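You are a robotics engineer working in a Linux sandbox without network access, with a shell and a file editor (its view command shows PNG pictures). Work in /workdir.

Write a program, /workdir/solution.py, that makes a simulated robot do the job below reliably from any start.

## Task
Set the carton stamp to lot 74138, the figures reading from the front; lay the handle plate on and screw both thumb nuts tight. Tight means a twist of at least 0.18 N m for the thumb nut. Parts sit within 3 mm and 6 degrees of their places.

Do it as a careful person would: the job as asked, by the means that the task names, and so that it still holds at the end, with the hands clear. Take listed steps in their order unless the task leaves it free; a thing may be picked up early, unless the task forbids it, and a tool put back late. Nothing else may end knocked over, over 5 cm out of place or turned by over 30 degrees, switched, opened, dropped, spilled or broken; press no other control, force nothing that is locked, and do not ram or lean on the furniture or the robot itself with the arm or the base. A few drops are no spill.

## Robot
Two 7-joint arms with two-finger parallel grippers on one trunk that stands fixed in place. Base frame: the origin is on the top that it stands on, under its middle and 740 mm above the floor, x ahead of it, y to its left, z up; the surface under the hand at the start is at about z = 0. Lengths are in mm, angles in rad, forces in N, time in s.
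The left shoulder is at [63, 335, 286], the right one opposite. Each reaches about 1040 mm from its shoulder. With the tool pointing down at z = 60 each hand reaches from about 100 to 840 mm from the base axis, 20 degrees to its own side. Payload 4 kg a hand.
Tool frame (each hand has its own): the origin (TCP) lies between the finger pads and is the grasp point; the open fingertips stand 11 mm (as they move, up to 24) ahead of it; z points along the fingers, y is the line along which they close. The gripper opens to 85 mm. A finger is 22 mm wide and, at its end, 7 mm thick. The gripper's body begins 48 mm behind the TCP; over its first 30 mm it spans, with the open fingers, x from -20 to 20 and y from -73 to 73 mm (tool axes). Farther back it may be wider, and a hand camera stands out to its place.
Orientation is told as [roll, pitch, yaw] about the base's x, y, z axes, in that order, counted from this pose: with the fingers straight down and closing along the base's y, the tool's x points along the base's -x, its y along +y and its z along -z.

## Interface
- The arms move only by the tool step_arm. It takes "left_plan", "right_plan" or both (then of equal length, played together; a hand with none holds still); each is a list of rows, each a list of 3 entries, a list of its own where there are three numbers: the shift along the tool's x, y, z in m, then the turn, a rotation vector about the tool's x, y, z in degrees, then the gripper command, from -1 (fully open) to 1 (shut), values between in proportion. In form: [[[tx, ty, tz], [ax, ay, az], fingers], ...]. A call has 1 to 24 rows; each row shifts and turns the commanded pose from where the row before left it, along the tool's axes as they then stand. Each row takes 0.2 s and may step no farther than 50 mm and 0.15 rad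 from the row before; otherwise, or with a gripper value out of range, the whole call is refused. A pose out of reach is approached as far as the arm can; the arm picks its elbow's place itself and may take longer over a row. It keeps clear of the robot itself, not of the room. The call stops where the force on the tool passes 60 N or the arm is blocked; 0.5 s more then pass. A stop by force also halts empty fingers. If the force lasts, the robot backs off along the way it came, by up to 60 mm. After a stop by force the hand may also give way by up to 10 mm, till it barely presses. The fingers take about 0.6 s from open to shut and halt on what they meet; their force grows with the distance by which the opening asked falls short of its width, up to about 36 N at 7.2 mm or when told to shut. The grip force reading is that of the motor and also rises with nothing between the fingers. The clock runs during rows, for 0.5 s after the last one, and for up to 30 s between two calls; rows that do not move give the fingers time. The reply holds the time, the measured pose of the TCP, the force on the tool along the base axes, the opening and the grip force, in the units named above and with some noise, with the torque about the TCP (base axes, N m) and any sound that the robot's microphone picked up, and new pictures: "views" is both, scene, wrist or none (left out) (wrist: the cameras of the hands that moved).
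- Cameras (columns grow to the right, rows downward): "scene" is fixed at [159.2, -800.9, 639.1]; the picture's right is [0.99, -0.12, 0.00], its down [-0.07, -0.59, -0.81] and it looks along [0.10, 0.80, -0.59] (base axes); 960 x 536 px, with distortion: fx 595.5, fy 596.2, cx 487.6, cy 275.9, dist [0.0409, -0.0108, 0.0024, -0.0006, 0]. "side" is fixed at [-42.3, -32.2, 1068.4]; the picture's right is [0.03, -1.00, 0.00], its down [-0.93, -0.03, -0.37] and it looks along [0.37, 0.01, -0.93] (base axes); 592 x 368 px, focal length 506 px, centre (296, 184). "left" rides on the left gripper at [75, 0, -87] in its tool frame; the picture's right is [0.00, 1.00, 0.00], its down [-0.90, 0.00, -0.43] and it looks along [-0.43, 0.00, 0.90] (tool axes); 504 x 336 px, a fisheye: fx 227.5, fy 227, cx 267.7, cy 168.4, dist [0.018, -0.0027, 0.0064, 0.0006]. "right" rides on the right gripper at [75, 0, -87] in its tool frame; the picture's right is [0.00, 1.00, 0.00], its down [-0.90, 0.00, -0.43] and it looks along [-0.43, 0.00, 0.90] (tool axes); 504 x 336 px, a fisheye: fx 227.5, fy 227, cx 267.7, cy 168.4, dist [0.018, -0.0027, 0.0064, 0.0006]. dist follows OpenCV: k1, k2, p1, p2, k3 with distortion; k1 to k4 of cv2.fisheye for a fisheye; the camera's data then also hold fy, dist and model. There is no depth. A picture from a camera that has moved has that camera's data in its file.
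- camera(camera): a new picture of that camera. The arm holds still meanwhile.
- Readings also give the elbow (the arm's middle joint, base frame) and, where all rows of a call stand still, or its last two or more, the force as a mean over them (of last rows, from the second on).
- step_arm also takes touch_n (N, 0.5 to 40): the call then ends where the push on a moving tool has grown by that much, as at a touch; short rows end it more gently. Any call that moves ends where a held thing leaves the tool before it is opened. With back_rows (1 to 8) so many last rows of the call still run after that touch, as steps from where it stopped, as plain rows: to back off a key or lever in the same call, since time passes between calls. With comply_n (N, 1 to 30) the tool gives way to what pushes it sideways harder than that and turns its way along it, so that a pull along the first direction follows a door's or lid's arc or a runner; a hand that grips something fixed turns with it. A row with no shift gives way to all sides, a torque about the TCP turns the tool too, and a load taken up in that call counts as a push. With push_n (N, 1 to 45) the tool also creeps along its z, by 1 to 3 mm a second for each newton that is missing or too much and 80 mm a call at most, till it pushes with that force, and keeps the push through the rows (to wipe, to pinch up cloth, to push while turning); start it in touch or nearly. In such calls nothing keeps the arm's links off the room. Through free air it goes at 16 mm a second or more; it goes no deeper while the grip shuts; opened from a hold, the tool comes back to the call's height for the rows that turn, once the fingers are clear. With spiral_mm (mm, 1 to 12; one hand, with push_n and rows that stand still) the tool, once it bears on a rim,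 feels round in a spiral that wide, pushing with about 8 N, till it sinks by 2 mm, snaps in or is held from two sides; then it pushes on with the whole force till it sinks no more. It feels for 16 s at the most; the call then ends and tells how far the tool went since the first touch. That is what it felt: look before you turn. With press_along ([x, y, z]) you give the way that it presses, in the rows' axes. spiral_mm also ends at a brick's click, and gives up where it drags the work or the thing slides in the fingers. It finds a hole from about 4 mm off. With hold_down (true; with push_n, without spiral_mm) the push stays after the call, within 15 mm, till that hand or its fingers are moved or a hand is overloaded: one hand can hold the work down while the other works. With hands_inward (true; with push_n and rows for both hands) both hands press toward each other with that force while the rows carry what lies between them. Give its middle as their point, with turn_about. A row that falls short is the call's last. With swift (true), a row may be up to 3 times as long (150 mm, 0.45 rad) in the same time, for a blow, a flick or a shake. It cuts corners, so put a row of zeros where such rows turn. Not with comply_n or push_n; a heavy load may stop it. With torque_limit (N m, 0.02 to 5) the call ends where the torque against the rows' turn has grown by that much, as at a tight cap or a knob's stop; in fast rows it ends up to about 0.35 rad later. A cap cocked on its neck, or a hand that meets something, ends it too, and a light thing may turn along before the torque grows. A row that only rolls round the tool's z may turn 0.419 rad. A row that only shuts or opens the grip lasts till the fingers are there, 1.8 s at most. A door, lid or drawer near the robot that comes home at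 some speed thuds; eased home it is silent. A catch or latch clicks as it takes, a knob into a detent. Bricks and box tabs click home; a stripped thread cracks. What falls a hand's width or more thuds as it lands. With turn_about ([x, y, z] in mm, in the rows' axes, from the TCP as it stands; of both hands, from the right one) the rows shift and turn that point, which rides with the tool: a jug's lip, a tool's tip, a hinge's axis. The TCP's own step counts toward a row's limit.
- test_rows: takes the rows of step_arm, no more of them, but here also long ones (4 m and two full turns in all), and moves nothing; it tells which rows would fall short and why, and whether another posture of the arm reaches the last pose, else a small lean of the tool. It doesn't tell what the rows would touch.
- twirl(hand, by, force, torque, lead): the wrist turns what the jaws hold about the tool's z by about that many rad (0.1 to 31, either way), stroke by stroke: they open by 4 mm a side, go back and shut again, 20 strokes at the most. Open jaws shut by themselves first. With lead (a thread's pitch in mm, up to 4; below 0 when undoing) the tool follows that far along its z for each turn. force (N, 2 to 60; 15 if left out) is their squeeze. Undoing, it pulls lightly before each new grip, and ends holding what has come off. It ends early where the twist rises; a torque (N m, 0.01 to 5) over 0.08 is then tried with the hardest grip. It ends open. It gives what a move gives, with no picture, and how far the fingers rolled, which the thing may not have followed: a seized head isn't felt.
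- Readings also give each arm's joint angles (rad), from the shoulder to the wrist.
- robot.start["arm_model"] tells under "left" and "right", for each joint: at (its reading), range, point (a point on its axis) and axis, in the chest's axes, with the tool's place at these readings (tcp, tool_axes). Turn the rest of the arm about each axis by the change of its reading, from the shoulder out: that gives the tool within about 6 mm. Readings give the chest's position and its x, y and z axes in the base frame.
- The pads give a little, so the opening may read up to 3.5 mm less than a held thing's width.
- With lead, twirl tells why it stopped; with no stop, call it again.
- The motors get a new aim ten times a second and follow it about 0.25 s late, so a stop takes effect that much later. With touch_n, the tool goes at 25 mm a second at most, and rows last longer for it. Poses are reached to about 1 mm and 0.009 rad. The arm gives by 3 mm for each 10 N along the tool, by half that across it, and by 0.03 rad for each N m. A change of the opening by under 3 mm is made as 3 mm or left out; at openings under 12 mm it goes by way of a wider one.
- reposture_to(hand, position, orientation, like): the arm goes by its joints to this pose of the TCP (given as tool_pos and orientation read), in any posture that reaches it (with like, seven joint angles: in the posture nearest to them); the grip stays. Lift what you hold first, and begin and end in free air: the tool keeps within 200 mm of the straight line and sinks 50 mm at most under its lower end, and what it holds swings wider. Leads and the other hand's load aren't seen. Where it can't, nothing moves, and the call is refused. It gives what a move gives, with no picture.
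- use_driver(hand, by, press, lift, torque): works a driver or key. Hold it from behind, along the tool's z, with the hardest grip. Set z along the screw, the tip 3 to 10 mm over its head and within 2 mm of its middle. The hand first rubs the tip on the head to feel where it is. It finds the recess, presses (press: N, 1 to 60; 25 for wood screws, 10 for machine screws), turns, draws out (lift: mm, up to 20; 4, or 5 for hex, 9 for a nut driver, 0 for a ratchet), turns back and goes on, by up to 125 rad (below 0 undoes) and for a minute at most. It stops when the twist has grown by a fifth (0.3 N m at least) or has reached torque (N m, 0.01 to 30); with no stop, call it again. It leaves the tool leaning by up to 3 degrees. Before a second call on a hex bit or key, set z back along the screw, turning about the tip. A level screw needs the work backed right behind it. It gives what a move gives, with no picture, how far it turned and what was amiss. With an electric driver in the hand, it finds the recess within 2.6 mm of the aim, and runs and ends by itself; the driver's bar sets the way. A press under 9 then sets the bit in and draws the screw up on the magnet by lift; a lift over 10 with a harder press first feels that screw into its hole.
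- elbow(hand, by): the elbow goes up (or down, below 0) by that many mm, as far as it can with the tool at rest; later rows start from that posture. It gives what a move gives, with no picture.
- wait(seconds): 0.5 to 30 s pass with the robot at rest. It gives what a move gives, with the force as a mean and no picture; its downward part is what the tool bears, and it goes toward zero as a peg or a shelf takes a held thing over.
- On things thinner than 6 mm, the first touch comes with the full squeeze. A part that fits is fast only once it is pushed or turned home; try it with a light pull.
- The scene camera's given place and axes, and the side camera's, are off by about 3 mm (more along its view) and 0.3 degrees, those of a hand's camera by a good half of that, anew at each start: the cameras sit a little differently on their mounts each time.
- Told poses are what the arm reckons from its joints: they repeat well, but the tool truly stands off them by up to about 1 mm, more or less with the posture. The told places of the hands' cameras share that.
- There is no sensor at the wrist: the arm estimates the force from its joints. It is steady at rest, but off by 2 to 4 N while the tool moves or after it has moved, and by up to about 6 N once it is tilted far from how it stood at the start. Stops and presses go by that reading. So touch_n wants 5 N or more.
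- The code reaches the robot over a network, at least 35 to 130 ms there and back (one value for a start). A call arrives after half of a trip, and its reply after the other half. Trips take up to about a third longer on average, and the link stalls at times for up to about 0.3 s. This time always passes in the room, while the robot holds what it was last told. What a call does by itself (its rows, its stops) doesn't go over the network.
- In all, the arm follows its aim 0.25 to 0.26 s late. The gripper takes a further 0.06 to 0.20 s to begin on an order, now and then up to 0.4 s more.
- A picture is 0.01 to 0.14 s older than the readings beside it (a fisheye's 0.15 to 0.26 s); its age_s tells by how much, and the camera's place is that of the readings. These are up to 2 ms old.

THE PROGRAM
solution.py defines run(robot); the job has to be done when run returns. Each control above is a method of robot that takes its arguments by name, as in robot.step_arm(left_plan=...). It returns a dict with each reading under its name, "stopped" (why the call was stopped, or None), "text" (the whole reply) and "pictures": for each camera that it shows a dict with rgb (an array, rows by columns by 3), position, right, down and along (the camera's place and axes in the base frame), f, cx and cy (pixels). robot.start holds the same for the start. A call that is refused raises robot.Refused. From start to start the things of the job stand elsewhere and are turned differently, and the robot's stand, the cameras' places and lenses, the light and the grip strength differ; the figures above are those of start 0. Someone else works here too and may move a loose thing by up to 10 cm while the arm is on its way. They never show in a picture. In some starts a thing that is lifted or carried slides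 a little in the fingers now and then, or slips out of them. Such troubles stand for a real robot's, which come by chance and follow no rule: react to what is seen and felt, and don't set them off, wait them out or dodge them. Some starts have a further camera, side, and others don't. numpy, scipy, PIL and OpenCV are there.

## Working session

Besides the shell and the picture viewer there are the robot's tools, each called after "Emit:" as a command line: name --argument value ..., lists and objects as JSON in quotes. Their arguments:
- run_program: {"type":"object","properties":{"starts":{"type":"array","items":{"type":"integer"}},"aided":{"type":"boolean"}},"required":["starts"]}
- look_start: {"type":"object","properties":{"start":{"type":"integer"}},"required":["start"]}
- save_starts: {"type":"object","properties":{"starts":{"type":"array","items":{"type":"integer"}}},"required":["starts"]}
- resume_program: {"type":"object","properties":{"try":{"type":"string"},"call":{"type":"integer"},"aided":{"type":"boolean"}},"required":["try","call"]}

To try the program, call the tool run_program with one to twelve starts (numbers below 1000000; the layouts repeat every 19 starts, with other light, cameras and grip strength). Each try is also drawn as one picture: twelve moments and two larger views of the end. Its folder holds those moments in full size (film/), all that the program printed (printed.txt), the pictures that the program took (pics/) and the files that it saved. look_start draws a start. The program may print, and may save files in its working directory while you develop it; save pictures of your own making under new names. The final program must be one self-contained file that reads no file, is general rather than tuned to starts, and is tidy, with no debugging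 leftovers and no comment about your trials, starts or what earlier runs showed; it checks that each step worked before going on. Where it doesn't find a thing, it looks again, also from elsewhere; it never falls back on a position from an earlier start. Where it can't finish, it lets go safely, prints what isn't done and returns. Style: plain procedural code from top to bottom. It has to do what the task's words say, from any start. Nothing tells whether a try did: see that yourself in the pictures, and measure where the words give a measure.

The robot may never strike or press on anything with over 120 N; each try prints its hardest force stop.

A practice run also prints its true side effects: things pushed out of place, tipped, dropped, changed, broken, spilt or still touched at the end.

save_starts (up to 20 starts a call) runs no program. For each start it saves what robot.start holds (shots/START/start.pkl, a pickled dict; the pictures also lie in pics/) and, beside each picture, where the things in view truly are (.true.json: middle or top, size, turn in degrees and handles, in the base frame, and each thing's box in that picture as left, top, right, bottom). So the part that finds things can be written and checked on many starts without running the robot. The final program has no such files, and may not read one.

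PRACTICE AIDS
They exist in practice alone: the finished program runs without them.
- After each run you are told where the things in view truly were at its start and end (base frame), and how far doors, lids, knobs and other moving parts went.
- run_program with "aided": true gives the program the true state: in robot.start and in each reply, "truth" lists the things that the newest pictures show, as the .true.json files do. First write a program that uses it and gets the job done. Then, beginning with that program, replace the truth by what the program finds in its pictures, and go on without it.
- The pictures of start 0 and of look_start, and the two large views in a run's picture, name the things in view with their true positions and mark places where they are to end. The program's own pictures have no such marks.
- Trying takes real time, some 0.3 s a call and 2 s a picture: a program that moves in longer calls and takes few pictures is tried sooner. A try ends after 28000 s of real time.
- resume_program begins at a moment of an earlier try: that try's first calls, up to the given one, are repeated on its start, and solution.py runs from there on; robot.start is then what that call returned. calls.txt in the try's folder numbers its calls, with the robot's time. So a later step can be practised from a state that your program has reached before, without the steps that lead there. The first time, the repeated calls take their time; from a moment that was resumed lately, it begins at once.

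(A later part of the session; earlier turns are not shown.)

```bash
cd /workdir; cat dev/p3_shapes.py; cat dev/p4_things.py
```

```text
# ---------------------------------------------------------------- shapes, and fitting them to pictures

def cuboid(width, depth, bottom, top, x=0.0, y=0.0):
    corners = itertools.product((x - width / 2, x + width / 2), (y - depth / 2, y + depth / 2), (bottom, top))
    return np.array(list(corners))


def ring(diameter, z, x=0.0, y=0.0, sides=24):
    angles = np.arange(sides) * 2 * np.pi / sides
    return np.column_stack([x + diameter / 2 * np.cos(angles), y + diameter / 2 * np.sin(angles), np.full(sides, z)])


def lathe(*profile, x=0.0, y=0.0):
    """The corners of a round body, from its (diameter, z) pairs."""
    return np.vstack([ring(diameter, z, x, y) for diameter, z in profile])


def oblong(width, depth, z, x=0.0, y=0.0):
    return cuboid(width, depth, z, z, x, y)[[0, 4, 6, 2]]


def along_edge(a, b, normals, spacing):
    """Rows of point, direction, the two face normals and length, for pieces of an edge."""
    count = max(1, round(np.linalg.norm(b - a) / spacing))
    return [np.r_[a + (b - a) * (i + 0.5) / count, unit(b - a), normals[0], normals[1], np.linalg.norm(b - a) / count]
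            for i in range(count)]


def make_shape(parts, outlines=(), spacing=3.0, outline_paint=None):
    """A shape from convex parts (corners, paint) and flat outlines drawn on it, counter-clockwise from outside."""
    edges, patches, paints, planes = [], [], [], []
    for corners, paint in parts:
        hull = ConvexHull(corners)
        normals = hull.equations[:, :3]
        planes.append(np.unique(hull.equations.round(5), axis=0).astype(np.float32))
        for i, (triangle, neighbours) in enumerate(zip(hull.simplices, hull.neighbors)):
            for k, j in enumerate(neighbours):
                if i < j and normals[i] @ normals[j] < 0.9999:
                    edges += along_edge(*corners[np.delete(triangle, k)], normals[[i, j]], spacing)
        triangles = corners[hull.simplices]
        sides = triangles[:, 1:] - triangles[:, :1]
        areas = np.linalg.norm(np.cross(sides[:, 0], sides[:, 1]), axis=1) / 2
        order = np.lexsort(normals.round(3).T)
        count = int(areas.sum() / (1.6 * spacing) ** 2) + 12
        which = order[np.searchsorted(np.cumsum(areas[order]), (np.arange(count) + 0.5) * areas.sum() / count)]
        shares = np.outer(np.arange(count) + 0.5, [0.7548777, 0.5698403]) % 1
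        shares = np.where(shares.sum(1, keepdims=True) > 1, 1 - shares, shares)
        points = triangles[which, 0] + np.einsum("ns,nsi->ni", shares, sides[which])
        patches.append(np.column_stack([points, normals[which], np.full(count, areas.sum() / count)]))
        paints += [paint] * count
    for corners in outlines:
        normal = unit(np.cross(corners[1] - corners[0], corners[2] - corners[1]))
        for a, b in zip(corners, np.roll(corners, -1, 0)):
            edges += along_edge(a, b, (normal, normal), spacing)
            if outline_paint:
                patches.append(np.r_[(a + corners.mean(0)) / 2, normal, 25])
                paints.append(outline_paint)
    edges, patches = np.array(edges), np.vstack(patches)
    bare = ~inside(planes, patches[:, :3] + 0.3 * patches[:, 3:6])
    edges = edges[~inside(planes, edges[:, :3] + 0.1 * (edges[:, 6:9] + edges[:, 9:12]))]
    return dict(edges=edges, patches=patches[bare], paints=np.array(paints)[bare], planes=planes,
                corners=[corners for corners, _ in parts])


def inside(planes, points):
    return np.any([(points @ part[:, :3].T + part[:, 3]).max(-1) < 0 for part in planes], 0)


def shows(shape, edges, eye):
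    """Whether an eye (or each of many) in the shape's frame sees each piece of edge as an outline or a crease."""
    sights = (edges[:, :3] - eye).astype(np.float32)
    one, two = -(unit(sights) * edges[:, 6:9]).sum(-1), -(unit(sights) * edges[:, 9:12]).sum(-1)
    sharp = (edges[:, 6:9] * edges[:, 9:12]).sum(1)
    sharp = (sharp < 0.6) | (sharp > 0.9999)
    shown = ((one * two < 0) | (sharp & (np.minimum(one, two) > 0.15))) & (np.maximum(one, two) > 0.15 * sharp)
    sights, eyes = sights[shown], np.broadcast_to(eye, sights.shape)[shown].astype(np.float32)
    hidden = np.zeros(len(sights), bool)
    for part in shape["planes"]:
        speed = part[:, :3] @ sights.T + 1e-9
        crossing = -(part[:, :3] @ eyes.T + part[:, 3:] + 0.2) / speed
        enter, leave = np.where(speed < 0, crossing, -np.inf).max(0), np.where(speed > 0, crossing, np.inf).min(0)
        hidden |= (enter < leave) & (enter < 1) & (leave > 0)
    shown[shown] = ~hidden
    return shown


def sample(image, pixels):
    flat = pixels.reshape(len(pixels), -1, 2).astype(np.float32)
    return cv2.remap(image, flat, None, cv2.INTER_LINEAR).reshape(pixels.shape[:-1] + image.shape[2:])


def seen_edges(shape, frame, view, screens):
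    """The pieces of edge that a view shows of the shape in that pose."""
    eye = view["camera"][:3, 3]
    edges = shape["edges"][shows(shape, shape["edges"], spot(inverse(frame), eye))]
    if not len(edges):
        return edges
    points = carry(frame, edges[:, :3])
    return edges[~blocked(eye, points, screens) & (sample(view["open"], project(view, points)) > 0.99)]


def edge_offsets(shape, frame, view, reach, screens=()):
    """The visible pieces of edge, their points and normals, and the offset and strength of the picture's edges."""
    edges = seen_edges(shape, frame, view, screens)
    if not len(edges):
        return edges, edges[:, :3], edges[:, :2], edges[:, 0], edges[:, 0]
    points = carry(frame, edges[:, :3])
    pixels = project(view, points)
    along = project(view, points + edges[:, 3:6] @ frame[:3, :3].T * 0.1) - pixels
    length = np.linalg.norm(along, axis=1) * 10 * edges[:, 12]
    along = unit(along)
    across = along[:, ::-1] * [-1, 1]
    steps = np.arange(-reach - 1, reach + 1.1, 0.5)
    grid = pixels[:, None, None] + steps[:, None, None] * across[:, None, None]
    grid = grid + np.array([[-1], [0], [1]]) * along[:, None, None]
    printed = edges[:, 2, None, None] > shape.get("print_above", np.inf)
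    profile = np.where(printed, sample(view["unprinted"], grid).mean(2), sample(view["smooth"], grid).mean(2))
    slopes = np.linalg.norm(profile[:, 2:] - profile[:, :-2], axis=2)
    peaks = (slopes[:, 1:-1] >= slopes[:, 2:]) & (slopes[:, 1:-1] >= slopes[:, :-2])
    contrast = slopes[:, 1:-1] / (profile[:, 2:-2].mean(2) + 25)
    strength = peaks * contrast ** 2 / (contrast ** 2 + 0.08 ** 2)
    best = (strength * np.exp(-(steps[2:-2] / reach) ** 2 / 1.5)).argmax(1)
    before, peak, after = (slopes[np.arange(len(best)), best + i] for i in range(3))
    offsets = steps[2:-2][best] + np.clip(0.25 * (after - before) / (2 * peak - before - after + 1e-6), -0.25, 0.25)
    return edges, points, across, offsets, strength[np.arange(len(best)), best] * np.minimum(length, 6)


def motion_rates(view, points, across, frame):
    """How fast the points cross their edges in the picture as the frame shifts along and turns about its own axes."""
    pixels = project(view, points)
    rates = np.column_stack([((project(view, points + 0.01 * axis) - pixels) * across).sum(1) * 100
                             for axis in frame[:3, :3].T])
    return np.hstack([rates, np.cross(carry(inverse(frame), points), rates)])


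def align(shape, frame, views, reaches=(4, 3, 2, 2, 1.5, 1.5), slack=(30, 30, 30, 1, 1, 1), screens=(), axes=np.eye(3)):
    """Fit a shape's edges to the pictures; slack tells how far it may be off along and about the given axes.

    Returns the pose and the share of the edges' length that is found in the pictures."""
    first, basis = frame, np.kron(np.eye(2), axes.T @ frame[:3, :3])
    stiffness = basis.T / np.square(slack) @ basis
    for reach in reaches:
        away = inverse(first) @ frame
        matrix, pull = stiffness, -stiffness @ np.r_[away[:3, 3], rotvec(away[:3, :3])]
        found = total = 0
        for view in views:
            edges, points, across, offsets, strength = edge_offsets(shape, frame, view, reach, screens)
            weights = 0.1 * strength / (1 + (3 * offsets / reach) ** 2)
            rates = motion_rates(view, points, across, frame)
            matrix, pull = matrix + rates.T * weights @ rates, pull + rates.T @ (weights * offsets)
            found += (strength * np.exp(-offsets ** 2)).sum()
            scale = view["focal"][0] / np.linalg.norm(np.vstack([frame[:3, 3], points]) - view["camera"][:3, 3], axis=1)
            total += max(np.minimum(edges[:, 12] * scale[1:], 6).sum(), 90 * scale[0])
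        step = np.linalg.solve(matrix, pull)
        frame = frame @ pose(rot(step[3:]), step[:3])
    return frame, found / total


def calibrate(hand, views):
    """Find how the camera really sits on its hand from where it sees the open finger pads."""
    outline = np.array([(9.6, 50.1, 1), (9.6, 50.1, 8.8), (9.6, 42.1, 8.8), (-9.6, 42.1, 8.8), (-9.6, 42.1, -21)])
    edges = []
    for line in (outline, outline * [1, -1, 1]):
        for a, b in zip(line, line[1:]):
            edges += along_edge(a, b, (-Z, -Z), 1.5)
    pads = dict(edges=np.array(edges), planes=[])
    own = [dict(view, camera=NOMINAL_MOUNT, open=np.ones_like(view["open"])) for view in views]
    fits = [align(pads, shift(*guess), own, (5, 4, 3, 2, 1.5, 1.5), (5, 5, 5, 1e-4, 1e-4, 1e-4))
            for guess in itertools.product((-3, 0, 3), repeat=3)]
    state[hand]["mount"] = inverse(max(fits, key=lambda fit: fit[1])[0]) @ NOMINAL_MOUNT
    for view in views:
        view["camera"] = view["tool"] @ state[hand]["mount"]


def paint_score(shape, frames, views):
    """For many poses of a shape, how well the pictures show its paints where its faces would be."""
    patches, channel = shape["patches"], np.array([PAINTS.index(paint) for paint in shape["paints"]])
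    points = carry(frames, patches[:, :3]).astype(np.float32)
    normals = (patches[:, 3:6] @ np.swapaxes(frames[:, :3, :3], 1, 2)).astype(np.float32)
    doubt = 0.25 + 0.75 * normals[..., 2].clip(0)  # upright faces take on the table's colour
    total = 0
    for view in views:
        facing = np.einsum("hpi,hpi->hp", unit(view["camera"][:3, 3].astype(np.float32) - points), normals).clip(0)
        height, width = view["open"].shape
        column, row = np.moveaxis(project(view, points).round().astype(int).clip(0, (width - 1, height - 1)), 2, 0)
        match = view["paints"][row, column, channel]
        total = total + (facing * np.where(match < 0, 1.4 * doubt * match, match)) @ patches[:, 6]
    return total / len(views) / (patches[:, 6].sum() / 4)


def lowest(shape, frames):
    """The height of a shape's lowest corner in each pose."""
    return (frames[..., 2, :3] @ np.vstack(shape["corners"]).T).min(-1) + frames[..., 2, 3]


def outline_score(shape, frames, views):
    """For many poses of a shape, the share of its visible edges at which the pictures change in colour."""
    edges, total = shape["edges"][::len(shape["edges"]) // 90 + 1], 0
    points, onward = carry(frames, edges[:, :3]), carry(frames, edges[:, :3] + 0.1 * edges[:, 3:6])
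    for view in views:
        shown = shows(shape, edges, spot(inverse(frames), view["camera"][:3, 3])[:, None]) * edges[:, 12]
        pixels = project(view, points)
        across = unit(project(view, onward) - pixels)[..., ::-1] * [-1.5, 1.5]
        one, two = sample(view["smooth"], pixels + across), sample(view["smooth"], pixels - across)
        contrast = np.linalg.norm(one - two, axis=2) / ((one + two).mean(2) / 2 + 25)
        shown *= sample(view["open"], pixels)
        total = total + (shown * contrast ** 2 / (contrast ** 2 + 0.25 ** 2)).sum(1) / np.maximum(shown.sum(1), 30)
    return total / len(views)


def search(shape, frames, views, step, turn):
    """From many guesses, climb to the two distinct poses that suit the pictures' paints and edges best."""
    random = np.random.default_rng(0)
    frames = frames[np.argsort(-paint_score(shape, frames, views))[:200]]
    scores = paint_score(shape, frames, views) + 2 * outline_score(shape, frames, views)
    for keep, scale in ((50, 1), (36, 1), (26, 0.8), (18, 0.6), (14, 0.5), (10, 0.4), (8, 0.3), (8, 0.2)):
        best = np.argsort(-scores)[:keep]
        frames, scores = frames[best], scores[best]
        trials = np.repeat(frames, 8, 0)
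        trials[:, :3, 3] += random.normal(size=(len(trials), 3)) * step * scale
        trials[:, :3, :3] = rot(random.normal(size=(len(trials), 3)) * turn * scale) @ trials[:, :3, :3]
        trials[:, 2, 3] -= np.minimum(lowest(shape, trials) + 1, 0)
        tried = (paint_score(shape, trials, views) + 2 * outline_score(shape, trials, views)).reshape(-1, 8)
        better = np.flatnonzero(tried.max(1) > scores)
        frames[better], scores[better] = trials[8 * better + tried[better].argmax(1)], tried[better].max(1)
    frames = frames[np.argsort(-scores)]
    distinct = (apart(frames, frames[0])[0] > step) | (frames[:, :3, 2] @ frames[0, :3, 2] < 0.97)
    return [frames[0], *frames[distinct][:1]]


# ---------------------------------------------------------------- the things of the job

SLOT_PITCH, STUD_SPAN, HOLDER_TOP = 21.0, 80.0, 28.0
THREAD_PITCH, THREAD_LENGTH, NUT_SEAT = 1.25, 7.5, 61.2
SEATS = dict(  # in the holder's frame; a nut's is where it rests on the start of the thread
    type=pose(place=[(SLOT_PITCH * i, 0, -1.5) for i in range(-2, 3)]), plate=shift(0, 0, 50)[None],
    nut=pose(place=[(x, 0, NUT_SEAT + THREAD_LENGTH - HOLDER_TOP) for x in (-STUD_SPAN, STUD_SPAN)]))
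LEAFLET_SLOPE = pose(about(X, np.radians(60.5)))
SHAPES = dict(
    type=dict(make_shape([(cuboid(19.3, 25.7, 1.8, 19.4), "ivory"), (cuboid(15.2, 19.6, -17.6, 1.8), "ivory"),
                          (cuboid(14.2, 18.2, -19.4, -17.6), "red")]), print_above=2),
    nut=make_shape([(lathe((27.8, -3.5), (27.8, 7.5)), "dark"), (lathe((19, -7.5), (19, -3.5)), "dark")],
                   [ring(8, 7.5, sides=12), ring(8, -7.5, sides=12)[::-1]], outline_paint="bore"),
    plate=make_shape([(cuboid(192, 26.2, -32, -24.3), "steel"), (lathe((21, -24.3), (17.5, -10)), "red"),
                      (lathe((17.5, -10), (17.5, -5), (30, 10), (32, 17), (30.4, 24), (22, 30), (10, 32)), "red")],
                     [ring(8.2, z, x, sides=12)[::way]
                      for x in (-STUD_SPAN, STUD_SPAN) for z, way in ((-24.3, 1), (-32, -1))], spacing=4),
    holder=make_shape([(cuboid(192, 36.2, -5, 0), "steel")],
                      [oblong(16.5, 20.4, 0, SLOT_PITCH * i) for i in range(-2, 3)]),
    cradle=make_shape([(cuboid(236, 96, 0, 23), "blue")], spacing=6),
    board=make_shape([(cuboid(210, 150, 0, 8), "slate")], spacing=6),
    rack=make_shape([(cuboid(210, 130, 0, 8), "slate"), (cuboid(192, 112, 8, 22), "wood")], spacing=6),
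    leaflet=make_shape([(carry(LEAFLET_SLOPE, cuboid(420, 305, -1, 0, y=152.5)), "paper")], spacing=12))
FIGURES = {  # the middle lines of the printed strokes
    "0": [[(0, 7.6), (-2.6, 6.5), (-3.6, 3), (-3.6, -0.5), (-2.6, -4), (0, -5),
           (2.6, -4), (3.6, -0.5), (3.6, 3), (2.6, 6.5), (0, 7.6)]],
< truncated lines 257-321 >
...[2])
    dbg(kind, frame[:3, 3], np.degrees(heading(frame[:3, 0])).round(1), np.array([quality, match]), np.array([f[1] + f[2] for f in fits]))
    if quality < 0.25 or match < 0.2:
        raise Trouble(f"the {kind} is not found")
    return frame


def walls(floor):
    """Walls are taken to stand where the table ends, ahead and to the left."""
    wood, boxes = ndimage.binary_opening(floor["wood"] > 0.2, np.ones((5, 5))), []
    for axis in (0, 1):
        end = FLOOR[..., axis].mean(1 - axis)[np.flatnonzero(wood.sum(1 - axis) * CELL > 90)].max()
        boxes.append(box(np.eye(4), np.eye(3)[axis] * (end + 40) + 500 * Z, 3000 - 2900 * np.eye(3)[axis]))
    return boxes


def footprint(boxes, margin):
    """The cells of the floor map that lie under or near the boxes."""
    points = np.dstack([FLOOR, np.zeros(FLOOR.shape[:2])])
    return np.any([box_distance(points + frame[2, 3] * Z, frame, half) < margin for frame, half in boxes], 0)


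def clutter(views):
    """Boxes round whatever else lies on the table."""
    floor = floor_map(views, 30)
    unmapped = ~footprint(world["low"] + world["tall"], 35) & (FLOOR[..., 0] > 60)
    other = floor["known"] & (floor["wood"] < -0.5) & unmapped
    labels, count = ndimage.label(ndimage.binary_opening(other, np.ones((15, 15))))
    cells = [FLOOR[labels == i + 1] for i in range(count)]
    oblongs = [cv2.minAreaRect(part.astype(np.float32)) for part in cells]
    return [box(pose(about(Z, np.radians(angle)), (*centre, 40)), (0, 0, 0), (*size, 80))
            for centre, size, angle in oblongs]


def facing_paint(frame, points, paint, views):
    """Of a pose and its half turn, the one that has the points on that paint."""
    frames = np.array([frame, frame @ pose(about(Z, np.pi))])
    seen = sum(sample(view["paints"], project(view, carry(frames, points))) for view in views)
    return frames[seen[..., PAINTS.index(paint)].sum(1).argmax()]


def map_furniture(views):
    """Find the cradle with the holder, the rack, the parts board and the leaflet, and note them as obstacles."""
    floor = floor_map(views, 8)
    cradle = find_furniture("cradle", views, matches(floor_map(views, 23)["blue"], (236, 96), 20, 2))
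    board = find_furniture("board", views, matches(floor["slate"] * (floor["blue"] < 0.8), (210, 150), 20, 4))
    rack = find_furniture("rack", views, matches(-floor["wood"], (210, 130), 9, 4, hollow=True))
    sheets = [(match, frame @ pose(about(Z, np.pi * (frame[0, 1] < 0))) @ shift(0, -50, 0))
              for match, frame in matches(floor["paper"], (420, 100), 20, 6)]
    leaflet = find_furniture("leaflet", views, sheets)
    holder = max((align(SHAPES["holder"], cradle @ shift(x, y, HOLDER_TOP), views, (3, 2, 2, 1.5), LEVEL)
                  for x, y in itertools.product((-4, 0, 4), repeat=2)), key=lambda fit: fit[1])[0]
    holder[2, 3] = HOLDER_TOP
    holder = facing_paint(holder, oblong(12, 1, 0, y=-15), "red", views)
    board = facing_paint(board, oblong(110, 36, 18, y=35), "wood", views)
    board[2, 3] = rack[2, 3] = 0
    world.update(holder=holder, rack=rack)
    world["tall"] = [box(leaflet @ LEAFLET_SLOPE, (0, 153, -10), (426, 312, 26)),
                     box(leaflet, (0, 140, 60), (426, 120, 120)), *walls(floor_map(views, 0))]
    world["low"] = [box(holder, (0, 0, -16.5), (236, 96, 23)), box(holder, (0, 0, -8), (192, 36, 16)),
                    box(rack, (0, 0, 4), (210, 130, 8)), box(rack, (0, 0, 11), (192, 112, 22)),
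                    box(board, (0, 0, 4), (210, 150, 8))]
    for side in (1, -1):
        world["low"] += [box(holder, (side * STUD_SPAN, 0, 20.5), (7, 7, 41)),
                         box(board, (side * 55, 35, 9), (10, 50, 18)), box(board, (side * 35, -40, 9), (6, 6, 18))]
    for view in views:
        painted(view)
    world["clutter"] = clutter(views)
    world["low"] += world["clutter"]


def thing_boxes(thing):
    frame = thing["frame"]
    if thing["kind"] == "nut":
        return [box(frame @ pose(about(Z, i * np.pi / 3)), (0, 0, 0), (25, 14, 15)) for i in range(3)]
    return [box(frame, (corners.max(0) + corners.min(0)) / 2, np.ptp(corners, axis=0))
            for corners in SHAPES[thing["kind"]]["corners"]]


def outline_spheres(kind):
    """Points on a thing's edges, as spheres without size."""
    points = SHAPES[kind]["edges"][:, :3]
    return np.pad(points[::len(points) // 70 + 1], ((0, 0), (0, 1)))


def guessed_turns(kind):
    """Ways in which a loose thing may stand, lie or lean."""
    tilts, yaws = dict(type=((0, 40, 90, 135, 180), 18), nut=((0, 20, 45, 90, 180), 8), plate=((0, 90), 24))[kind]
    turns = [about(Z, 2 * np.pi * i / yaws) @ about(axis, np.radians(tilt)) for tilt in tilts for i in range(yaws)
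             for axis in ((X, Y) if kind == "type" and tilt % 180 else (X,))
             if tilt % 180 or (i < yaws / 2 and kind != "nut") or i == 0]
    return np.array(turns)


def levelled(frame):
    """The pose with its most nearly upright axis set upright."""
    upright = np.arange(3) == np.abs(frame[2, :3]).argmax()
    up = frame[:3, :3] @ upright * np.sign(frame[2, :3] @ upright)
    turn = rot(unit(np.cross(up, Z)) * np.arccos(min(up[2], 1)))
    return pose(turn @ frame[:3, :3], frame[:3, 3])


def supports(place, radius):
    """The heights at which a thing could rest at that place."""
    found = [(box_distance(np.r_[place[:2], frame[2, 3]], frame, half * [1, 1, 100]), frame[2, 3] + half[2])
             for frame, half in world["low"]]
    ground = max([0] + [top for distance, top in found if distance < -radius])
    return {ground} | {top for distance, top in found if distance < radius and top > ground}


def among(thing, things):
    return any(thing is other for other in things)


def boxes_of(but=()):
    """The low furniture and the loose things as boxes."""
    return world["low"] + [part for thing in world["things"] if not among(thing, but) for part in thing_boxes(thing)]


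def berths(kind, but):
    """The poses in which the rack or the holder would keep a thing of a kind, but for those that are taken."""
    seats = world["holder"] @ SEATS[kind]
    further = dict(type=world["rack"] @ POCKETS, nut=shift(0, 0, -THREAD_LENGTH) @ seats, plate=[])[kind]
    others = [other["frame"] for other in things_of(kind) if other["views"] and not among(other, but)]
    return [berth for berth in [*seats, *further] if all(apart(berth, other)[0] > 11 for other in others)]


def clashes(kind, frames, but):
    """Whether, in each pose, the middle of one of a thing's parts would lie inside a thing that is pinned down."""
    cores = np.array([[*corners.mean(0), 0] for corners in SHAPES[kind]["corners"]])
    pinned = [thing for thing in world["things"] if thing["views"] and not among(thing, but)]
    return clearance(moved_spheres(frames, cores), [part for thing in pinned for part in thing_boxes(thing)]) < -2


def refit(kind, guesses, views, but=()):
    """Fit a loose thing's edges from each guess, both freely and resting level: the best pose and its quality."""
    shape, place, fits = SHAPES[kind], guesses[0][:3, 3], []
    screens = [(frame, half) for frame, half in boxes_of(but) if box_distance(place, frame, half) < 150]
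    for guess in guesses:
        fits.append((*align(shape, guess, views, (5, 4, 3, 2, 2, 1.5), screens=screens), 0.0))
        for level in (levelled(guess), levelled(fits[-1][0])):
            for height in supports(level[:3, 3], 60 if kind == "plate" else 8):
                rise = height - lowest(shape, level)
                if abs(rise) < 8:
                    fit = align(shape, shift(0, 0, rise) @ level, views, (4, 3, 2, 2, 1.5), RESTING, screens)
                    fits.append((*fit, 0.1 if kind == "type" and level[2, 2] > 0.9 else 0.05))
    for berth in berths(kind, but):
        if apart(np.array(guesses), berth)[0].min() < 15:
            fit = align(shape, berth, views, (5, 4, 3, 2, 1.5), BERTHED[kind], screens, berth[:3, :3])
            fits.append((*fit, dict(type=0.2, nut=0.3, plate=0.1)[kind]))
    frames, quality, bonus = (np.array(column) for column in zip(*fits))
    room = clearance(moved_spheres(frames, outline_spheres(kind)), screens)
    unlikely = 0.04 * np.maximum(np.abs(room) - 1.5, 0) * (bonus == 0) + clashes(kind, frames, but)
    best = np.argmax(quality + bonus + 0.3 * paint_score(shape, frames, views) - unlikely)
    return frames[best], quality[best]


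def poses_near(kind, place):
    """Guesses at the pose of a loose thing near a place."""
    offsets = np.array(list(itertools.product((-7, 0, 7), repeat=3)))[::1 if kind == "nut" else 2]
    frames = pose(guessed_turns(kind)[:, None], place + offsets).reshape(-1, 4, 4) @ shift(0, 0, -MIDDLE[kind])
    frames[:, 2, 3] -= np.minimum(lowest(SHAPES[kind], frames), 0)
    return frames


def locate(kind, place, views, but=(), guesses=()):
    """The pose of a loose thing near a place, and how well the views agree with it."""
    frames, guesses = poses_near(kind, place), list(guesses)
    stances = np.round(lean(frames) / 0.8)
    for stance in np.unique(stances):
        guesses += search(SHAPES[kind], frames[stances == stance], views, 3, 0.07 if kind == "plate" else 0.15)
    return refit(kind, guesses, views, but)


def middle(thing):
    """The point by which a thing is sought and looked at: the plate's knob, or else its centre."""
    return spot(thing["frame"], (0, 0, MIDDLE[thing["kind"]]))


def showing(views, place, but=()):
    """The views in which a place can be seen, the nearest first."""
    boxes = [part for part in boxes_of(but) if box_distance(place, *part) > 12]
    views = [view for view in views if sample(view["known"], project(view, place + cuboid(16, 16, 0, 0))).mean() > 0.45
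             and not blocked(view["camera"][:3, 3], place, boxes)]
    return sorted(views, key=lambda view: np.linalg.norm(view["camera"][:3, 3] - place))


def shows_well(view, place, kind, but=()):
    """Whether a view is from near by and has all of a thing at that place in sight, away from the picture's rim."""
    sight = place - view["camera"][:3, 3]
    return (np.linalg.norm(sight) < LOOK_DISTANCE[kind] + 65 and unit(sight) @ view["camera"][:3, 2] > 0.65
            and sample(view["open"], project(view, place + cuboid(26, 26, -12, 20))).min() > 0.5
            and bool(showing([view], place, but)))


def blobs(kind, views, near):
    """Places where the views show a patch of a kind's paint and size, with how clearly they do."""
    heights, sunk = dict(type=((20, 39, 50), 15), nut=((13, 21, 36, 70), 5), plate=((22, 45, 66, 98), 10))[kind]
    spots, found = [], []
    for z in heights:
        floor = floor_map(views, z)
        if kind == "nut":
            peaks = dark_discs(floor["shade"], 30)
        elif kind == "plate":
            peaks = matches(floor["red"], (28, 28), 10, 30)
        else:
            peaks = matches(floor["red"], (15, 15), 10, 30) + matches(floor["ivory"], (20, 20), 10, 30)
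        spots += [(match, frame[:3, 3] + (z - sunk) * Z) for match, frame in peaks]
    if kind == "type":  # in a row with others, a type makes no patch of its own
        for seat in world["holder"] @ SEATS[kind]:
            head = spot(seat, 8 * Z)
            spots.append((paint_score(SHAPES[kind], seat[None], showing(views, head)[:3] or views)[0], head))
    for match, place in sorted(spots, key=lambda entry: -entry[0]):
        wanted = place[1] > -700 if near is None else np.linalg.norm((place - near)[:2]) < 150
        if match > 0.3 and wanted and all(np.linalg.norm(place - other) > 14 for _, other in found):
            found.append((match, place))
    return found[:40]


def is_taken(place):
    """Whether something that is already known stands at a place."""
    boxes = [part for thing in world["things"] for part in thing_boxes(thing)] + world["tall"] + world["clutter"]
    return min(box_distance(place, *part) for part in boxes) < 4


def sightings(kind, views, count, near=None):
    """So many of the likeliest places of things of a kind that are not yet known, as rough records."""
    shape, rough, found = SHAPES[kind], [], []
    for match, place in blobs(kind, views, near):
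        seeing = [] if is_taken(place) else showing(views, place)[:3]
        if seeing:
            paint = paint_score(shape, poses_near(kind, place)[::2], seeing).max()
            rough.append((match + 0.5 * paint, match, place, seeing))
    for _, match, place, seeing in sorted(rough, key=lambda entry: -entry[0]):
        if len(found) < count + 3 and all(np.linalg.norm(place - middle(thing)) > 20 for thing in found):
            frame, quality = locate(kind, place, seeing)
            paint = paint_score(shape, frame[None], seeing)[0]
            score = match + max(paint, 0.1) * min(quality, 0.55) * 2
            thing = dict(kind=kind, frame=frame, score=score, views=[], figure=None, tries=0)
            is_new = all(np.linalg.norm(middle(thing) - middle(other)) > 18 for other in found)
            if is_new and not is_taken(middle(thing)):
                found.append(thing)
    return sorted(found, key=lambda thing: -thing["score"])[:count]


def figure_picture(strokes):
    """A type's top as it should look, two pixels to the mm."""
    picture = np.zeros((22 * 8 + 4, 15 * 8 + 4), np.float32)
    for line, width in [(line, 17) for line in strokes] + [([(-6.3, -10.2), (6.3, -10.2)], 9)]:
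        cv2.polylines(picture, [(np.array(line) * [8, -8] + [62, 82]).astype(np.int32)], False, 1, width)
    return -cv2.GaussianBlur(picture, (0, 0), 5)[2::4, 2::4]


def read_figure(frame, views):
    """The figure on a type's top (None if it is unclear), and the type's pose with y toward the figure's head."""
    across, down = np.meshgrid(np.arange(-19, 20) / 2, np.arange(-24, 29) / 2)
    face = np.dstack([across, -down, np.full(across.shape, 19.4)])
    frames, scores, weight = (frame, frame @ pose(about(Z, np.pi))), np.zeros((2, len(FIGURES))), 1e-6
    for view in views:
        sight = view["camera"][:3, 3] - frame[:3, 3]
        worth = max(unit(sight) @ frame[:3, 2] - 0.3, 0) * (170 / np.linalg.norm(sight)) ** 2
        if worth and sample(view["open"], project(view, carry(frame, face))).min() > 0.9:
            weight += worth
            for i, turned in enumerate(frames):
                seen = np.log(sample(view["smooth"], project(view, carry(turned, face))).sum(2) + 20)
                ink = -cv2.morphologyEx(seen, cv2.MORPH_BLACKHAT, np.ones((9, 9), np.uint8))
                scores[i] += [worth * cv2.matchTemplate(ink, figure_picture(strokes), cv2.TM_CCOEFF_NORMED).max()
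                              for strokes in FIGURES.values()]
    turn, index = np.unravel_index(scores.argmax(), scores.shape)
    second, best = np.sort(scores.ravel())[-2:] / weight
    dbg("figure", list(FIGURES)[index], np.array([best, second, weight]))
    return list(FIGURES)[index] if best > 0.79 and best > second + 0.05 and weight > 0.2 else None, frames[turn]
```

```bash
cd /workdir; ls runs; ls runs/021_start101 | head -30; sed -n 600,720p runs/021_start101/debug.txt | cut -c1-200
```

```text
002_start0
003_start0
004_start0
005_start0
006_start0
006_start2
007_start1
007_start10
007_start11
007_start12
007_start14
007_start15
007_start3
007_start4
007_start5
007_start6
007_start7
007_start9
008_start4
009_start11
009_start17
009_start8
010_start8
011_start0
011_start1
011_start13
011_start16
011_start17
011_start2
012_start17
012_start18
012_start3
012_start4
012_start5
012_start6
013_start0
013_start10
013_start11
013_start12
013_start14
013_start15
013_start18
013_start2
013_start6
013_start7
013_start8
013_start9
014_start9
015_start9
016_start9
017_start0
017_start1
017_start12
017_start15
017_start18
017_start2
018_start101
018_start102
018_start103
018_start104
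018_start105
018_start106
019_start12
020_start2000
020_start2001
020_start2002
020_start2003
020_start2004
020_start2005
021_start101
021_start102
021_start103
021_start104
021_start105
021_start106
calls.txt
debug.txt
film
film.png
log.pkl
pics
printed.txt
solution.py
   [616] t=851.1 step_arm r  p=[462.8, 196.7, 44.0] o=[0.003, 0.78, -2.857] gap=16.1 g=30.4 F=[-0.9, -0.6, 0.1]
   [617] t=852.3 step_arm r  p=[462.6, 197.0, 94.2] o=[0.005, 0.779, -2.857] gap=16.1 g=29.6 F=[-0.8, 0.3, -2.0]
   [618] t=853.4 wait r {'seconds': 0.5} p=[462.7, 197.1, 94.2] o=[0.003, 0.78, -2.857] gap=16.1 g=29.6 F=[-0.9, 0.2, -1.7]
  in hand type [-2.62 -0.    0.49] [-0.   -7.82  0.  ] 0.54 0.33 [479.85 202.02  67.49]
   [621] t=858.4 step_arm r  p=[220.3, -77.5, 59.4] o=[0.0, -0.647, -1.567] gap=16.1 g=30.2 F=[-1.4, -2.8, -0.9]
   [622] t=859.5 wait r {'seconds': 0.5} p=[220.4, -77.4, 59.3] o=[0.0, -0.647, -1.567] gap=16.1 g=30.0 F=[-1.5, -2.9, -0.9]
  in hand type [0.19 0.   0.  ] [-0.   -0.04  0.  ] 0.51 0.51 [ 220.49 -101.12   37.7 ]
   [624] t=860.6 step_arm r  p=[221.1, -77.7, 54.5] o=[0.0, -0.649, -1.567] gap=16.1 g=29.6 F=[-1.0, -3.2, -1.5]
   [625] t=861.8 step_arm r {'touch_n': 6} p=[221.1, -77.8, 40.2] o=[0.0, -0.649, -1.567] gap=16.1 g=30.0 F=[-0.8, -2.2, -2.7]
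   [626] t=863.4 step_arm r {'touch_n': 6} p=[220.9, -77.8, 38.9] o=[0.0, -0.649, -1.567] gap=16.1 g=29.8 F=[-1.3, -1.8, -0.7] stopped in row 5 (right hand): the force on the tool changed by as much a
   [627] t=864.6 step_arm r  p=[220.9, -77.8, 38.8] o=[0.0, -0.649, -1.567] gap=28.8 g=0.1 F=[-1.1, -1.5, -2.2]
   [628] t=866.0 step_arm r  p=[220.9, -77.3, 88.7] o=[0.0, -0.649, -1.567] gap=28.8 g=0.0 F=[-0.8, -2.8, -1.5]
   [629] t=867.4 step_arm r  p=[220.9, -77.3, 88.4] o=[0.0, -0.649, -1.567] gap=85.1 g=0.1 F=[-0.7, -2.8, -1.4]
   [631] t=868.7 step_arm r  p=[220.6, -120.4, 109.8] o=[0.003, -0.351, -1.571] gap=85.1 g=0.0 F=[0.1, -1.8, -1.0]
   [632] t=869.8 wait r {'seconds': 0.5} p=[220.8, -120.2, 109.5] o=[0.002, -0.352, -1.572] gap=85.1 g=0.1 F=[0.2, -1.6, -1.1]
   [635] t=873.5 step_arm r  p=[259.9, -102.0, 55.6] o=[0.002, -0.002, 3.14] gap=85.1 g=0.1 F=[0.6, -1.1, -1.5]
   [636] t=874.6 wait r {'seconds': 0.5} p=[259.9, -101.8, 55.8] o=[0.002, 0.0, -3.142] gap=85.1 g=0.1 F=[0.7, -1.0, -1.4]
    agree type [220.93 -95.94  13.24] 81.7 [0.57 0.31]
    agree type [220.93 -95.94  13.24] 81.7 [0.4  0.67]
figure 0 [0. 0. 0.]
staging type left 3.0 1.8 1 39.3 19.3 [ 220.  -100.    19.4] 0.0 [36.66 45.  ]
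   [638] t=878.8 step_arm r  p=[259.7, -101.9, 169.5] o=[0.002, 0.002, -3.14] gap=85.1 g=0.3 F=[0.4, -1.8, -0.6]
   [639] t=882.0 reposture_to r  p=[503.2, -128.0, 481.8] o=[-0.508, 0.417, 2.632] gap=85.1 g=0.0 F=[-0.6, -1.9, -1.7] [ 0.64 -0.04  0.21  1.53  0.01  1.   -0.83]
   [640] t=884.4 reposture_to r  p=[443.8, -328.1, 857.8] o=[-1.192, 0.724, 1.833] gap=85.1 g=0.1 F=[-1.6, -1.2, -1.3] [ 0.   -0.25  0.    0.9  -0.01  1.2  -0.81]
   [641] t=885.8 step_arm l  p=[443.7, 328.8, 858.5] o=[-1.284, 0.211, 1.637] gap=39.6 g=0.0 F=[2.0, -0.3, -0.1]
   [642] t=888.5 reposture_to l  p=[513.7, 8.5, 480.8] o=[-0.29, 0.183, 1.674] gap=39.6 g=0.2 F=[1.5, 0.1, 0.5] [ 0.64  0.38 -0.02  0.89  0.08  1.55  0.79]
   [643] t=891.0 reposture_to l  p=[221.5, -119.6, 169.3] o=[0.014, -0.639, 1.584] gap=39.6 g=0.1 F=[-0.2, -1.9, 0.3] [1.31 1.   0.   0.87 0.14 1.89 0.25]
   [645] t=892.2 step_arm l  p=[222.0, -119.9, 82.2] o=[0.014, -0.641, 1.585] gap=39.6 g=0.2 F=[0.4, -2.2, -0.1]
   [646] t=893.3 wait r {'seconds': 0.5} p=[443.4, -328.1, 858.0] o=[-1.194, 0.725, 1.831] gap=85.1 g=0.1 F=[-1.7, -1.1, -0.7]
    agree type [220.75 -95.96  12.77] 82.5 [0.38 0.5 ]
   [648] t=894.4 step_arm l  p=[221.2, -120.1, 69.8] o=[0.005, -0.654, 1.59] gap=39.6 g=0.1 F=[1.0, -1.5, -0.1]
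   [649] t=896.6 step_arm l {'touch_n': 10} p=[221.5, -119.2, 31.2] o=[0.007, -0.656, 1.59] gap=39.6 g=0.1 F=[0.8, -1.2, 1.1]
   [650] t=897.8 step_arm l  p=[221.5, -119.2, 31.1] o=[0.007, -0.656, 1.59] gap=19.6 g=29.6 F=[0.8, -1.3, 1.2]
   [651] t=899.0 step_arm l  p=[221.5, -119.6, 82.0] o=[0.007, -0.655, 1.59] gap=19.6 g=29.4 F=[-0.1, -1.2, -0.5]
   [652] t=900.1 wait r {'seconds': 0.5} p=[443.4, -328.1, 858.0] o=[-1.194, 0.724, 1.83] gap=85.1 g=0.0 F=[-1.7, -1.1, -0.6]
  in hand type [ 2.29 -0.03  3.92] [  0.   -17.56  -0.  ] 0.41 0.12 [220.65 -95.69  58.17]
   [655] t=905.8 step_arm l  p=[240.0, -132.4, 63.9] o=[-0.002, 1.091, 1.567] gap=19.6 g=29.5 F=[3.0, 2.1, 0.9]
   [656] t=906.9 wait r {'seconds': 0.5} p=[443.4, -328.1, 858.0] o=[-1.194, 0.724, 1.83] gap=85.1 g=0.0 F=[-1.5, -1.0, -1.0]
  in hand type [0.04 0.01 0.  ] [-0.   -0.01 -0.  ] 0.36 0.36 [ 239.89 -159.23   44.45]
   [658] t=908.0 step_arm l  p=[239.8, -132.6, 59.0] o=[0.0, 1.089, 1.567] gap=19.6 g=30.1 F=[2.8, 2.6, 1.0]
   [659] t=909.2 step_arm l {'touch_n': 6} p=[240.0, -132.9, 44.7] o=[-0.002, 1.089, 1.567] gap=19.6 g=30.4 F=[2.1, 1.0, -0.2]
   [660] t=911.2 step_arm l {'touch_n': 6} p=[240.1, -133.0, 41.1] o=[-0.003, 1.094, 1.566] gap=19.6 g=29.7 F=[2.0, 1.1, 1.0] stopped in row 5 (left hand): the force on the tool changed by as much as 
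   [661] t=912.2 step_arm l  p=[240.1, -133.0, 41.0] o=[-0.003, 1.094, 1.566] gap=33.1 g=0.1 F=[2.0, 1.0, 0.0]
   [662] t=913.4 step_arm l  p=[239.6, -132.9, 91.1] o=[-0.002, 1.092, 1.567] gap=33.1 g=0.0 F=[2.1, 2.0, -0.5]
   [663] t=914.9 step_arm l  p=[239.7, -133.2, 91.1] o=[-0.003, 1.094, 1.566] gap=85.1 g=0.0 F=[2.1, 2.2, -0.7]
   [665] t=917.5 step_arm l  p=[239.7, -165.8, 85.4] o=[0.003, 0.002, 1.574] gap=85.1 g=0.1 F=[1.2, -0.1, 0.2]
   [666] t=918.6 wait r {'seconds': 0.5} p=[443.3, -328.2, 858.0] o=[-1.194, 0.724, 1.831] gap=85.1 g=0.0 F=[-1.7, -1.2, -1.3]
   [669] t=921.6 step_arm l  p=[230.5, -85.1, 83.2] o=[-0.002, 0.0, 0.526] gap=85.1 g=0.1 F=[0.5, -1.3, -0.1]
   [670] t=922.7 wait r {'seconds': 0.5} p=[443.5, -328.1, 858.0] o=[-1.194, 0.724, 1.831] gap=85.1 g=0.2 F=[-1.8, -1.4, -1.3]
    agree type [ 240.07 -161.36   19.41] 0.0 [0.44 0.29]
    agree type [ 240.07 -161.36   19.41] 0.0 [0.48 0.31]
figure 7 [0.93 0.72 1.1 ]
direct type 7 left 1.6 45.7
   [672] t=925.8 step_arm l  p=[230.4, -85.3, 83.1] o=[0.0, 0.0, 0.527] gap=46.5 g=0.1 F=[0.6, -1.5, -0.1]
   [674] t=930.8 step_arm l  p=[239.9, -161.5, 102.3] o=[0.0, -0.005, -3.131] gap=46.5 g=0.1 F=[1.0, 0.2, -0.3]
   [675] t=931.9 wait r {'seconds': 0.5} p=[443.4, -328.1, 858.0] o=[-1.194, 0.724, 1.831] gap=85.1 g=0.0 F=[-1.8, -1.3, -1.4]
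    agree type [ 239.84 -161.44   19.47] 0.0 [0.53 0.34]
   [677] t=933.0 step_arm l  p=[239.3, -161.7, 90.7] o=[-0.002, -0.005, -3.14] gap=46.5 g=0.0 F=[0.9, -0.6, -0.2]
   [678] t=935.2 step_arm l {'touch_n': 10} p=[240.4, -161.2, 50.2] o=[0.001, 0.0, -3.14] gap=46.5 g=0.1 F=[0.4, -0.5, 0.5]
   [679] t=936.4 step_arm l  p=[240.2, -161.3, 51.2] o=[0.003, 0.002, -3.14] gap=26.0 g=30.1 F=[0.7, -0.3, 0.4]
   [680] t=937.6 step_arm l  p=[240.4, -161.2, 101.4] o=[0.003, 0.002, -3.14] gap=26.0 g=29.6 F=[0.4, -1.0, -1.0]
   [681] t=938.7 wait r {'seconds': 0.5} p=[443.4, -328.1, 858.0] o=[-1.194, 0.724, 1.831] gap=85.1 g=0.1 F=[-1.8, -1.3, -1.4]
  in hand type [-2.17  0.    3.27] [ 0.   -0.62 -0.  ] 0.52 0.4 [ 237.84 -161.11   66.99]
   [684] t=942.8 step_arm l  p=[347.5, -30.8, 109.2] o=[0.002, 0.007, 1.581] gap=26.0 g=29.5 F=[0.0, -1.3, 1.8]
   [685] t=943.9 wait r {'seconds': 0.5} p=[443.5, -328.1, 858.0] o=[-1.194, 0.724, 1.831] gap=85.1 g=0.1 F=[-1.8, -1.3, -1.4]
  in hand type [ 0.16 -0.   -0.  ] [ 0.    0.22 -0.  ] 0.43 0.43 [347.29 -28.84  75.38]
  holder [347.95 -71.83  28.  ] -89.92 0.87
   [687] t=945.7 step_arm l {'touch_n': 10} p=[348.0, -31.8, 93.5] o=[0.0, 0.009, 1.574] gap=26.0 g=30.3 F=[0.5, -0.6, 0.8]
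   [688] t=946.8 wait r {'seconds': 0.5} p=[443.4, -328.1, 858.0] o=[-1.194, 0.724, 1.831] gap=85.1 g=0.1 F=[-1.7, -1.4, -1.3]
  in hand type [0.17 0.   0.  ] [-0.    0.23  0.  ] 0.41 0.41 [347.99 -29.71  59.58]
  holder [347.85 -73.78  28.  ] -89.91 0.89
   [690] t=948.1 step_arm l {'touch_n': 10} p=[348.1, -33.5, 86.6] o=[0.002, 0.0, 1.575] gap=26.0 g=29.3 F=[0.5, 1.4, 1.5]
   [691] t=948.9 step_arm l  p=[347.9, -33.4, 85.4] o=[0.002, -0.002, 1.575] gap=26.0 g=29.8 F=[0.4, 2.3, 1.9]
   [692] t=950.7 step_arm l {'touch_n': 6} p=[347.1, -33.5, 79.1] o=[0.002, -0.005, 1.571] gap=26.0 g=30.1 F=[-0.3, 2.8, 1.0] stopped in row 6 (left hand): the force on the tool changed by as much as 
  DEPTH type [-0.69  0.58 18.59]
   [693] t=961.5 step_arm l {'push_n': 8, 'spiral_mm': 3} p=[346.7, -26.7, 58.5] o=[-0.012, 0.053, 1.572] gap=26.0 g=30.0 F=[0.3, 0.0, 1.7] the left tool went since the first touch: [-0.4, 6.4, -20.4]
  DEPTH type [-1.09  7.38 -2.01]
   [694] t=962.6 step_arm l  p=[346.7, -26.7, 58.4] o=[-0.012, 0.053, 1.572] gap=40.0 g=0.0 F=[0.6, -0.1, 0.9]
   [695] t=963.8 step_arm l  p=[346.6, -26.7, 108.9] o=[-0.014, 0.054, 1.573] gap=40.0 g=0.0 F=[1.1, -0.6, 0.3]
   [696] t=965.4 step_arm l  p=[346.8, -26.8, 108.4] o=[-0.012, 0.052, 1.572] gap=85.1 g=0.0 F=[1.1, -0.5, 0.6]
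   [698] t=966.3 step_arm l  p=[347.3, -31.7, 87.2] o=[-0.005, 0.002, 1.573] gap=85.1 g=0.0 F=[0.5, -0.1, 0.7]
   [699] t=967.5 wait r {'seconds': 0.5} p=[443.4, -328.2, 858.0] o=[-1.194, 0.726, 1.831] gap=85.1 g=0.1 F=[-1.8, -1.3, -1.4]
   [702] t=972.4 step_arm l  p=[287.1, 19.4, 86.0] o=[-0.002, 0.003, -2.616] gap=85.1 g=0.0 F=[-0.6, -0.7, 0.5]
   [703] t=973.5 wait r {'seconds': 0.5} p=[443.4, -328.1, 858.0] o=[-1.194, 0.724, 1.831] gap=85.1 g=0.0 F=[-1.7, -1.5, -1.4]
    agree type [346.73 -28.42  26.49] 0.0 [0.54 0.65]
    agree type [346.73 -28.42  26.49] 0.0 [0.15 0.75]
   [706] t=976.8 step_arm l  p=[376.3, -89.2, 92.9] o=[0.003, -0.346, -2.618] gap=85.1 g=0.1 F=[0.7, 0.2, 0.4]
   [707] t=977.9 wait r {'seconds': 0.5} p=[443.4, -328.1, 858.0] o=[-1.194, 0.724, 1.831] gap=85.1 g=0.0 F=[-1.8, -1.4, -1.4]
    agree type [346.77 -30.86  26.5 ] 0.0 [0.2  0.26]
    agree type [346.77 -30.86  26.5 ] 0.0 [0.28 0.69]
    agree type [346.77 -30.86  26.5 ] 0.0 [0.22 0.73]
    agree type [346.73 -27.97  26.5 ] 0.0 [0.43 0.26]
    agree type [346.73 -27.97  26.5 ] 0.0 [0.56 0.63]
figure 7 [0.92 0.68 0.97]
staging type left 0.4 30 6 45.7 25.7 [ 220.  -100.    19.4] 0.0 [0. 0.]
   [709] t=989.4 step_arm l  p=[376.3, -89.0, 92.9] o=[0.005, -0.344, -2.618] gap=46.5 g=0.1 F=[0.5, 0.2, 0.2]
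   [711] t=993.8 step_arm l  p=[349.1, -115.6, 111.2] o=[-0.011, -0.002, 1.571] gap=46.5 g=0.1 F=[0.0, -0.9, -0.1]
   [712] t=994.9 wait r {'seconds': 0.5} p=[443.4, -328.1, 858.0] o=[-1.194, 0.724, 1.831] gap=85.1 g=0.1 F=[-1.9, -1.4, -1.4]
    agree type [ 348.52 -115.93   26.52] 0.0 [0.18 0.35]
>> the type is no longer where it was
   [714] t=996.6 step_arm l  p=[349.1, -115.5, 110.7] o=[-0.009, -0.002, 1.574] gap=85.1 g=0.0 F=[0.0, -1.0, -0.1]
   [716] t=1000.7 step_arm l  p=[289.0, -67.4, 88.3] o=[0.005, 0.004, -2.614] gap=85.1 g=0.1 F=[1.3, -0.4, 0.1]
   [717] t=1001.8 wait r {'seconds': 0.5} p=[443.4, -328.1, 858.0] o=[-1.194, 0.724, 1.831] gap=85.1 g=0.0 F=[-1.8, -1.3, -1.4]
    agree type [ 347.61 -112.15   26.51] 0.0 [0.52 0.7 ]
    agree type [ 347.61 -112.15   26.51] 0.0 [0.44 0.52]
figure 8 [0.96 0.86 1.04]
>> no hand can take the type where it lies
   [720] t=1006.0 step_arm l  p=[377.6, -132.9, 95.6] o=[-0.002, -0.344, -2.62] gap=85.1 g=0.0 F=[0.8, -0.4, 0.7]
   [721] t=1007.1 wait r {'seconds': 0.5} p=[443.5, -328.1, 858.0] o=[-1.193, 0.724, 1.831] gap=85.1 g=0.1 F=[-2.0, -1.1, -1.4]
   [724] t=1009.4 step_arm l  p=[287.6, -24.5, 88.5] o=[0.002, 0.005, -2.616] gap=85.1 g=0.0 F=[0.2, -0.5, 1.1]
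   [725] t=1010.5 wait r {'seconds': 0.5} p=[443.5, -328.1, 857.9] o=[-1.193, 0.724, 1.831] gap=85.1 g=0.0 F=[-2.1, -0.8, -1.4]
    agree type [347.12 -72.08  26.49] 0.0 [0.33 0.75]
    agree type [347.12 -72.08  26.49] 0.0 [0.19 0.47]
   [728] t=1014.7 step_arm l  p=[288.1, -115.0, 88.9] o=[-0.003, 0.003, 2.616] gap=85.1 g=0.0 F=[1.0, 0.5, -0.2]
   [729] t=1015.8 wait r {'seconds': 0.5} p=[443.4, -328.1, 858.0] o=[-1.194, 0.724, 1.831] gap=85.1 g=0.2 F=[-2.0, -0.8, -1.4]
    agree type [347.18 -72.19  26.49] 0.0 [0.28 0.74]
    agree type [347.18 -72.19  26.49] 0.0 [0.33 0.75]
    agree type [347.18 -72.19  26.49] 0.0 [0.2  0.47]
figure 1 [0.92 0.67 1.51]
staging type left 0.8 30 6 45.7 25.7 [ 220.  -120.    19.4] 0.0 [0. 0.]
   [731] t=1026.3 step_arm l  p=[288.2, -114.8, 88.7] o=[-0.003, 0.005, 2.616] gap=46.5 g=0.1 F=[0.9, 0.4, -0.2]
```

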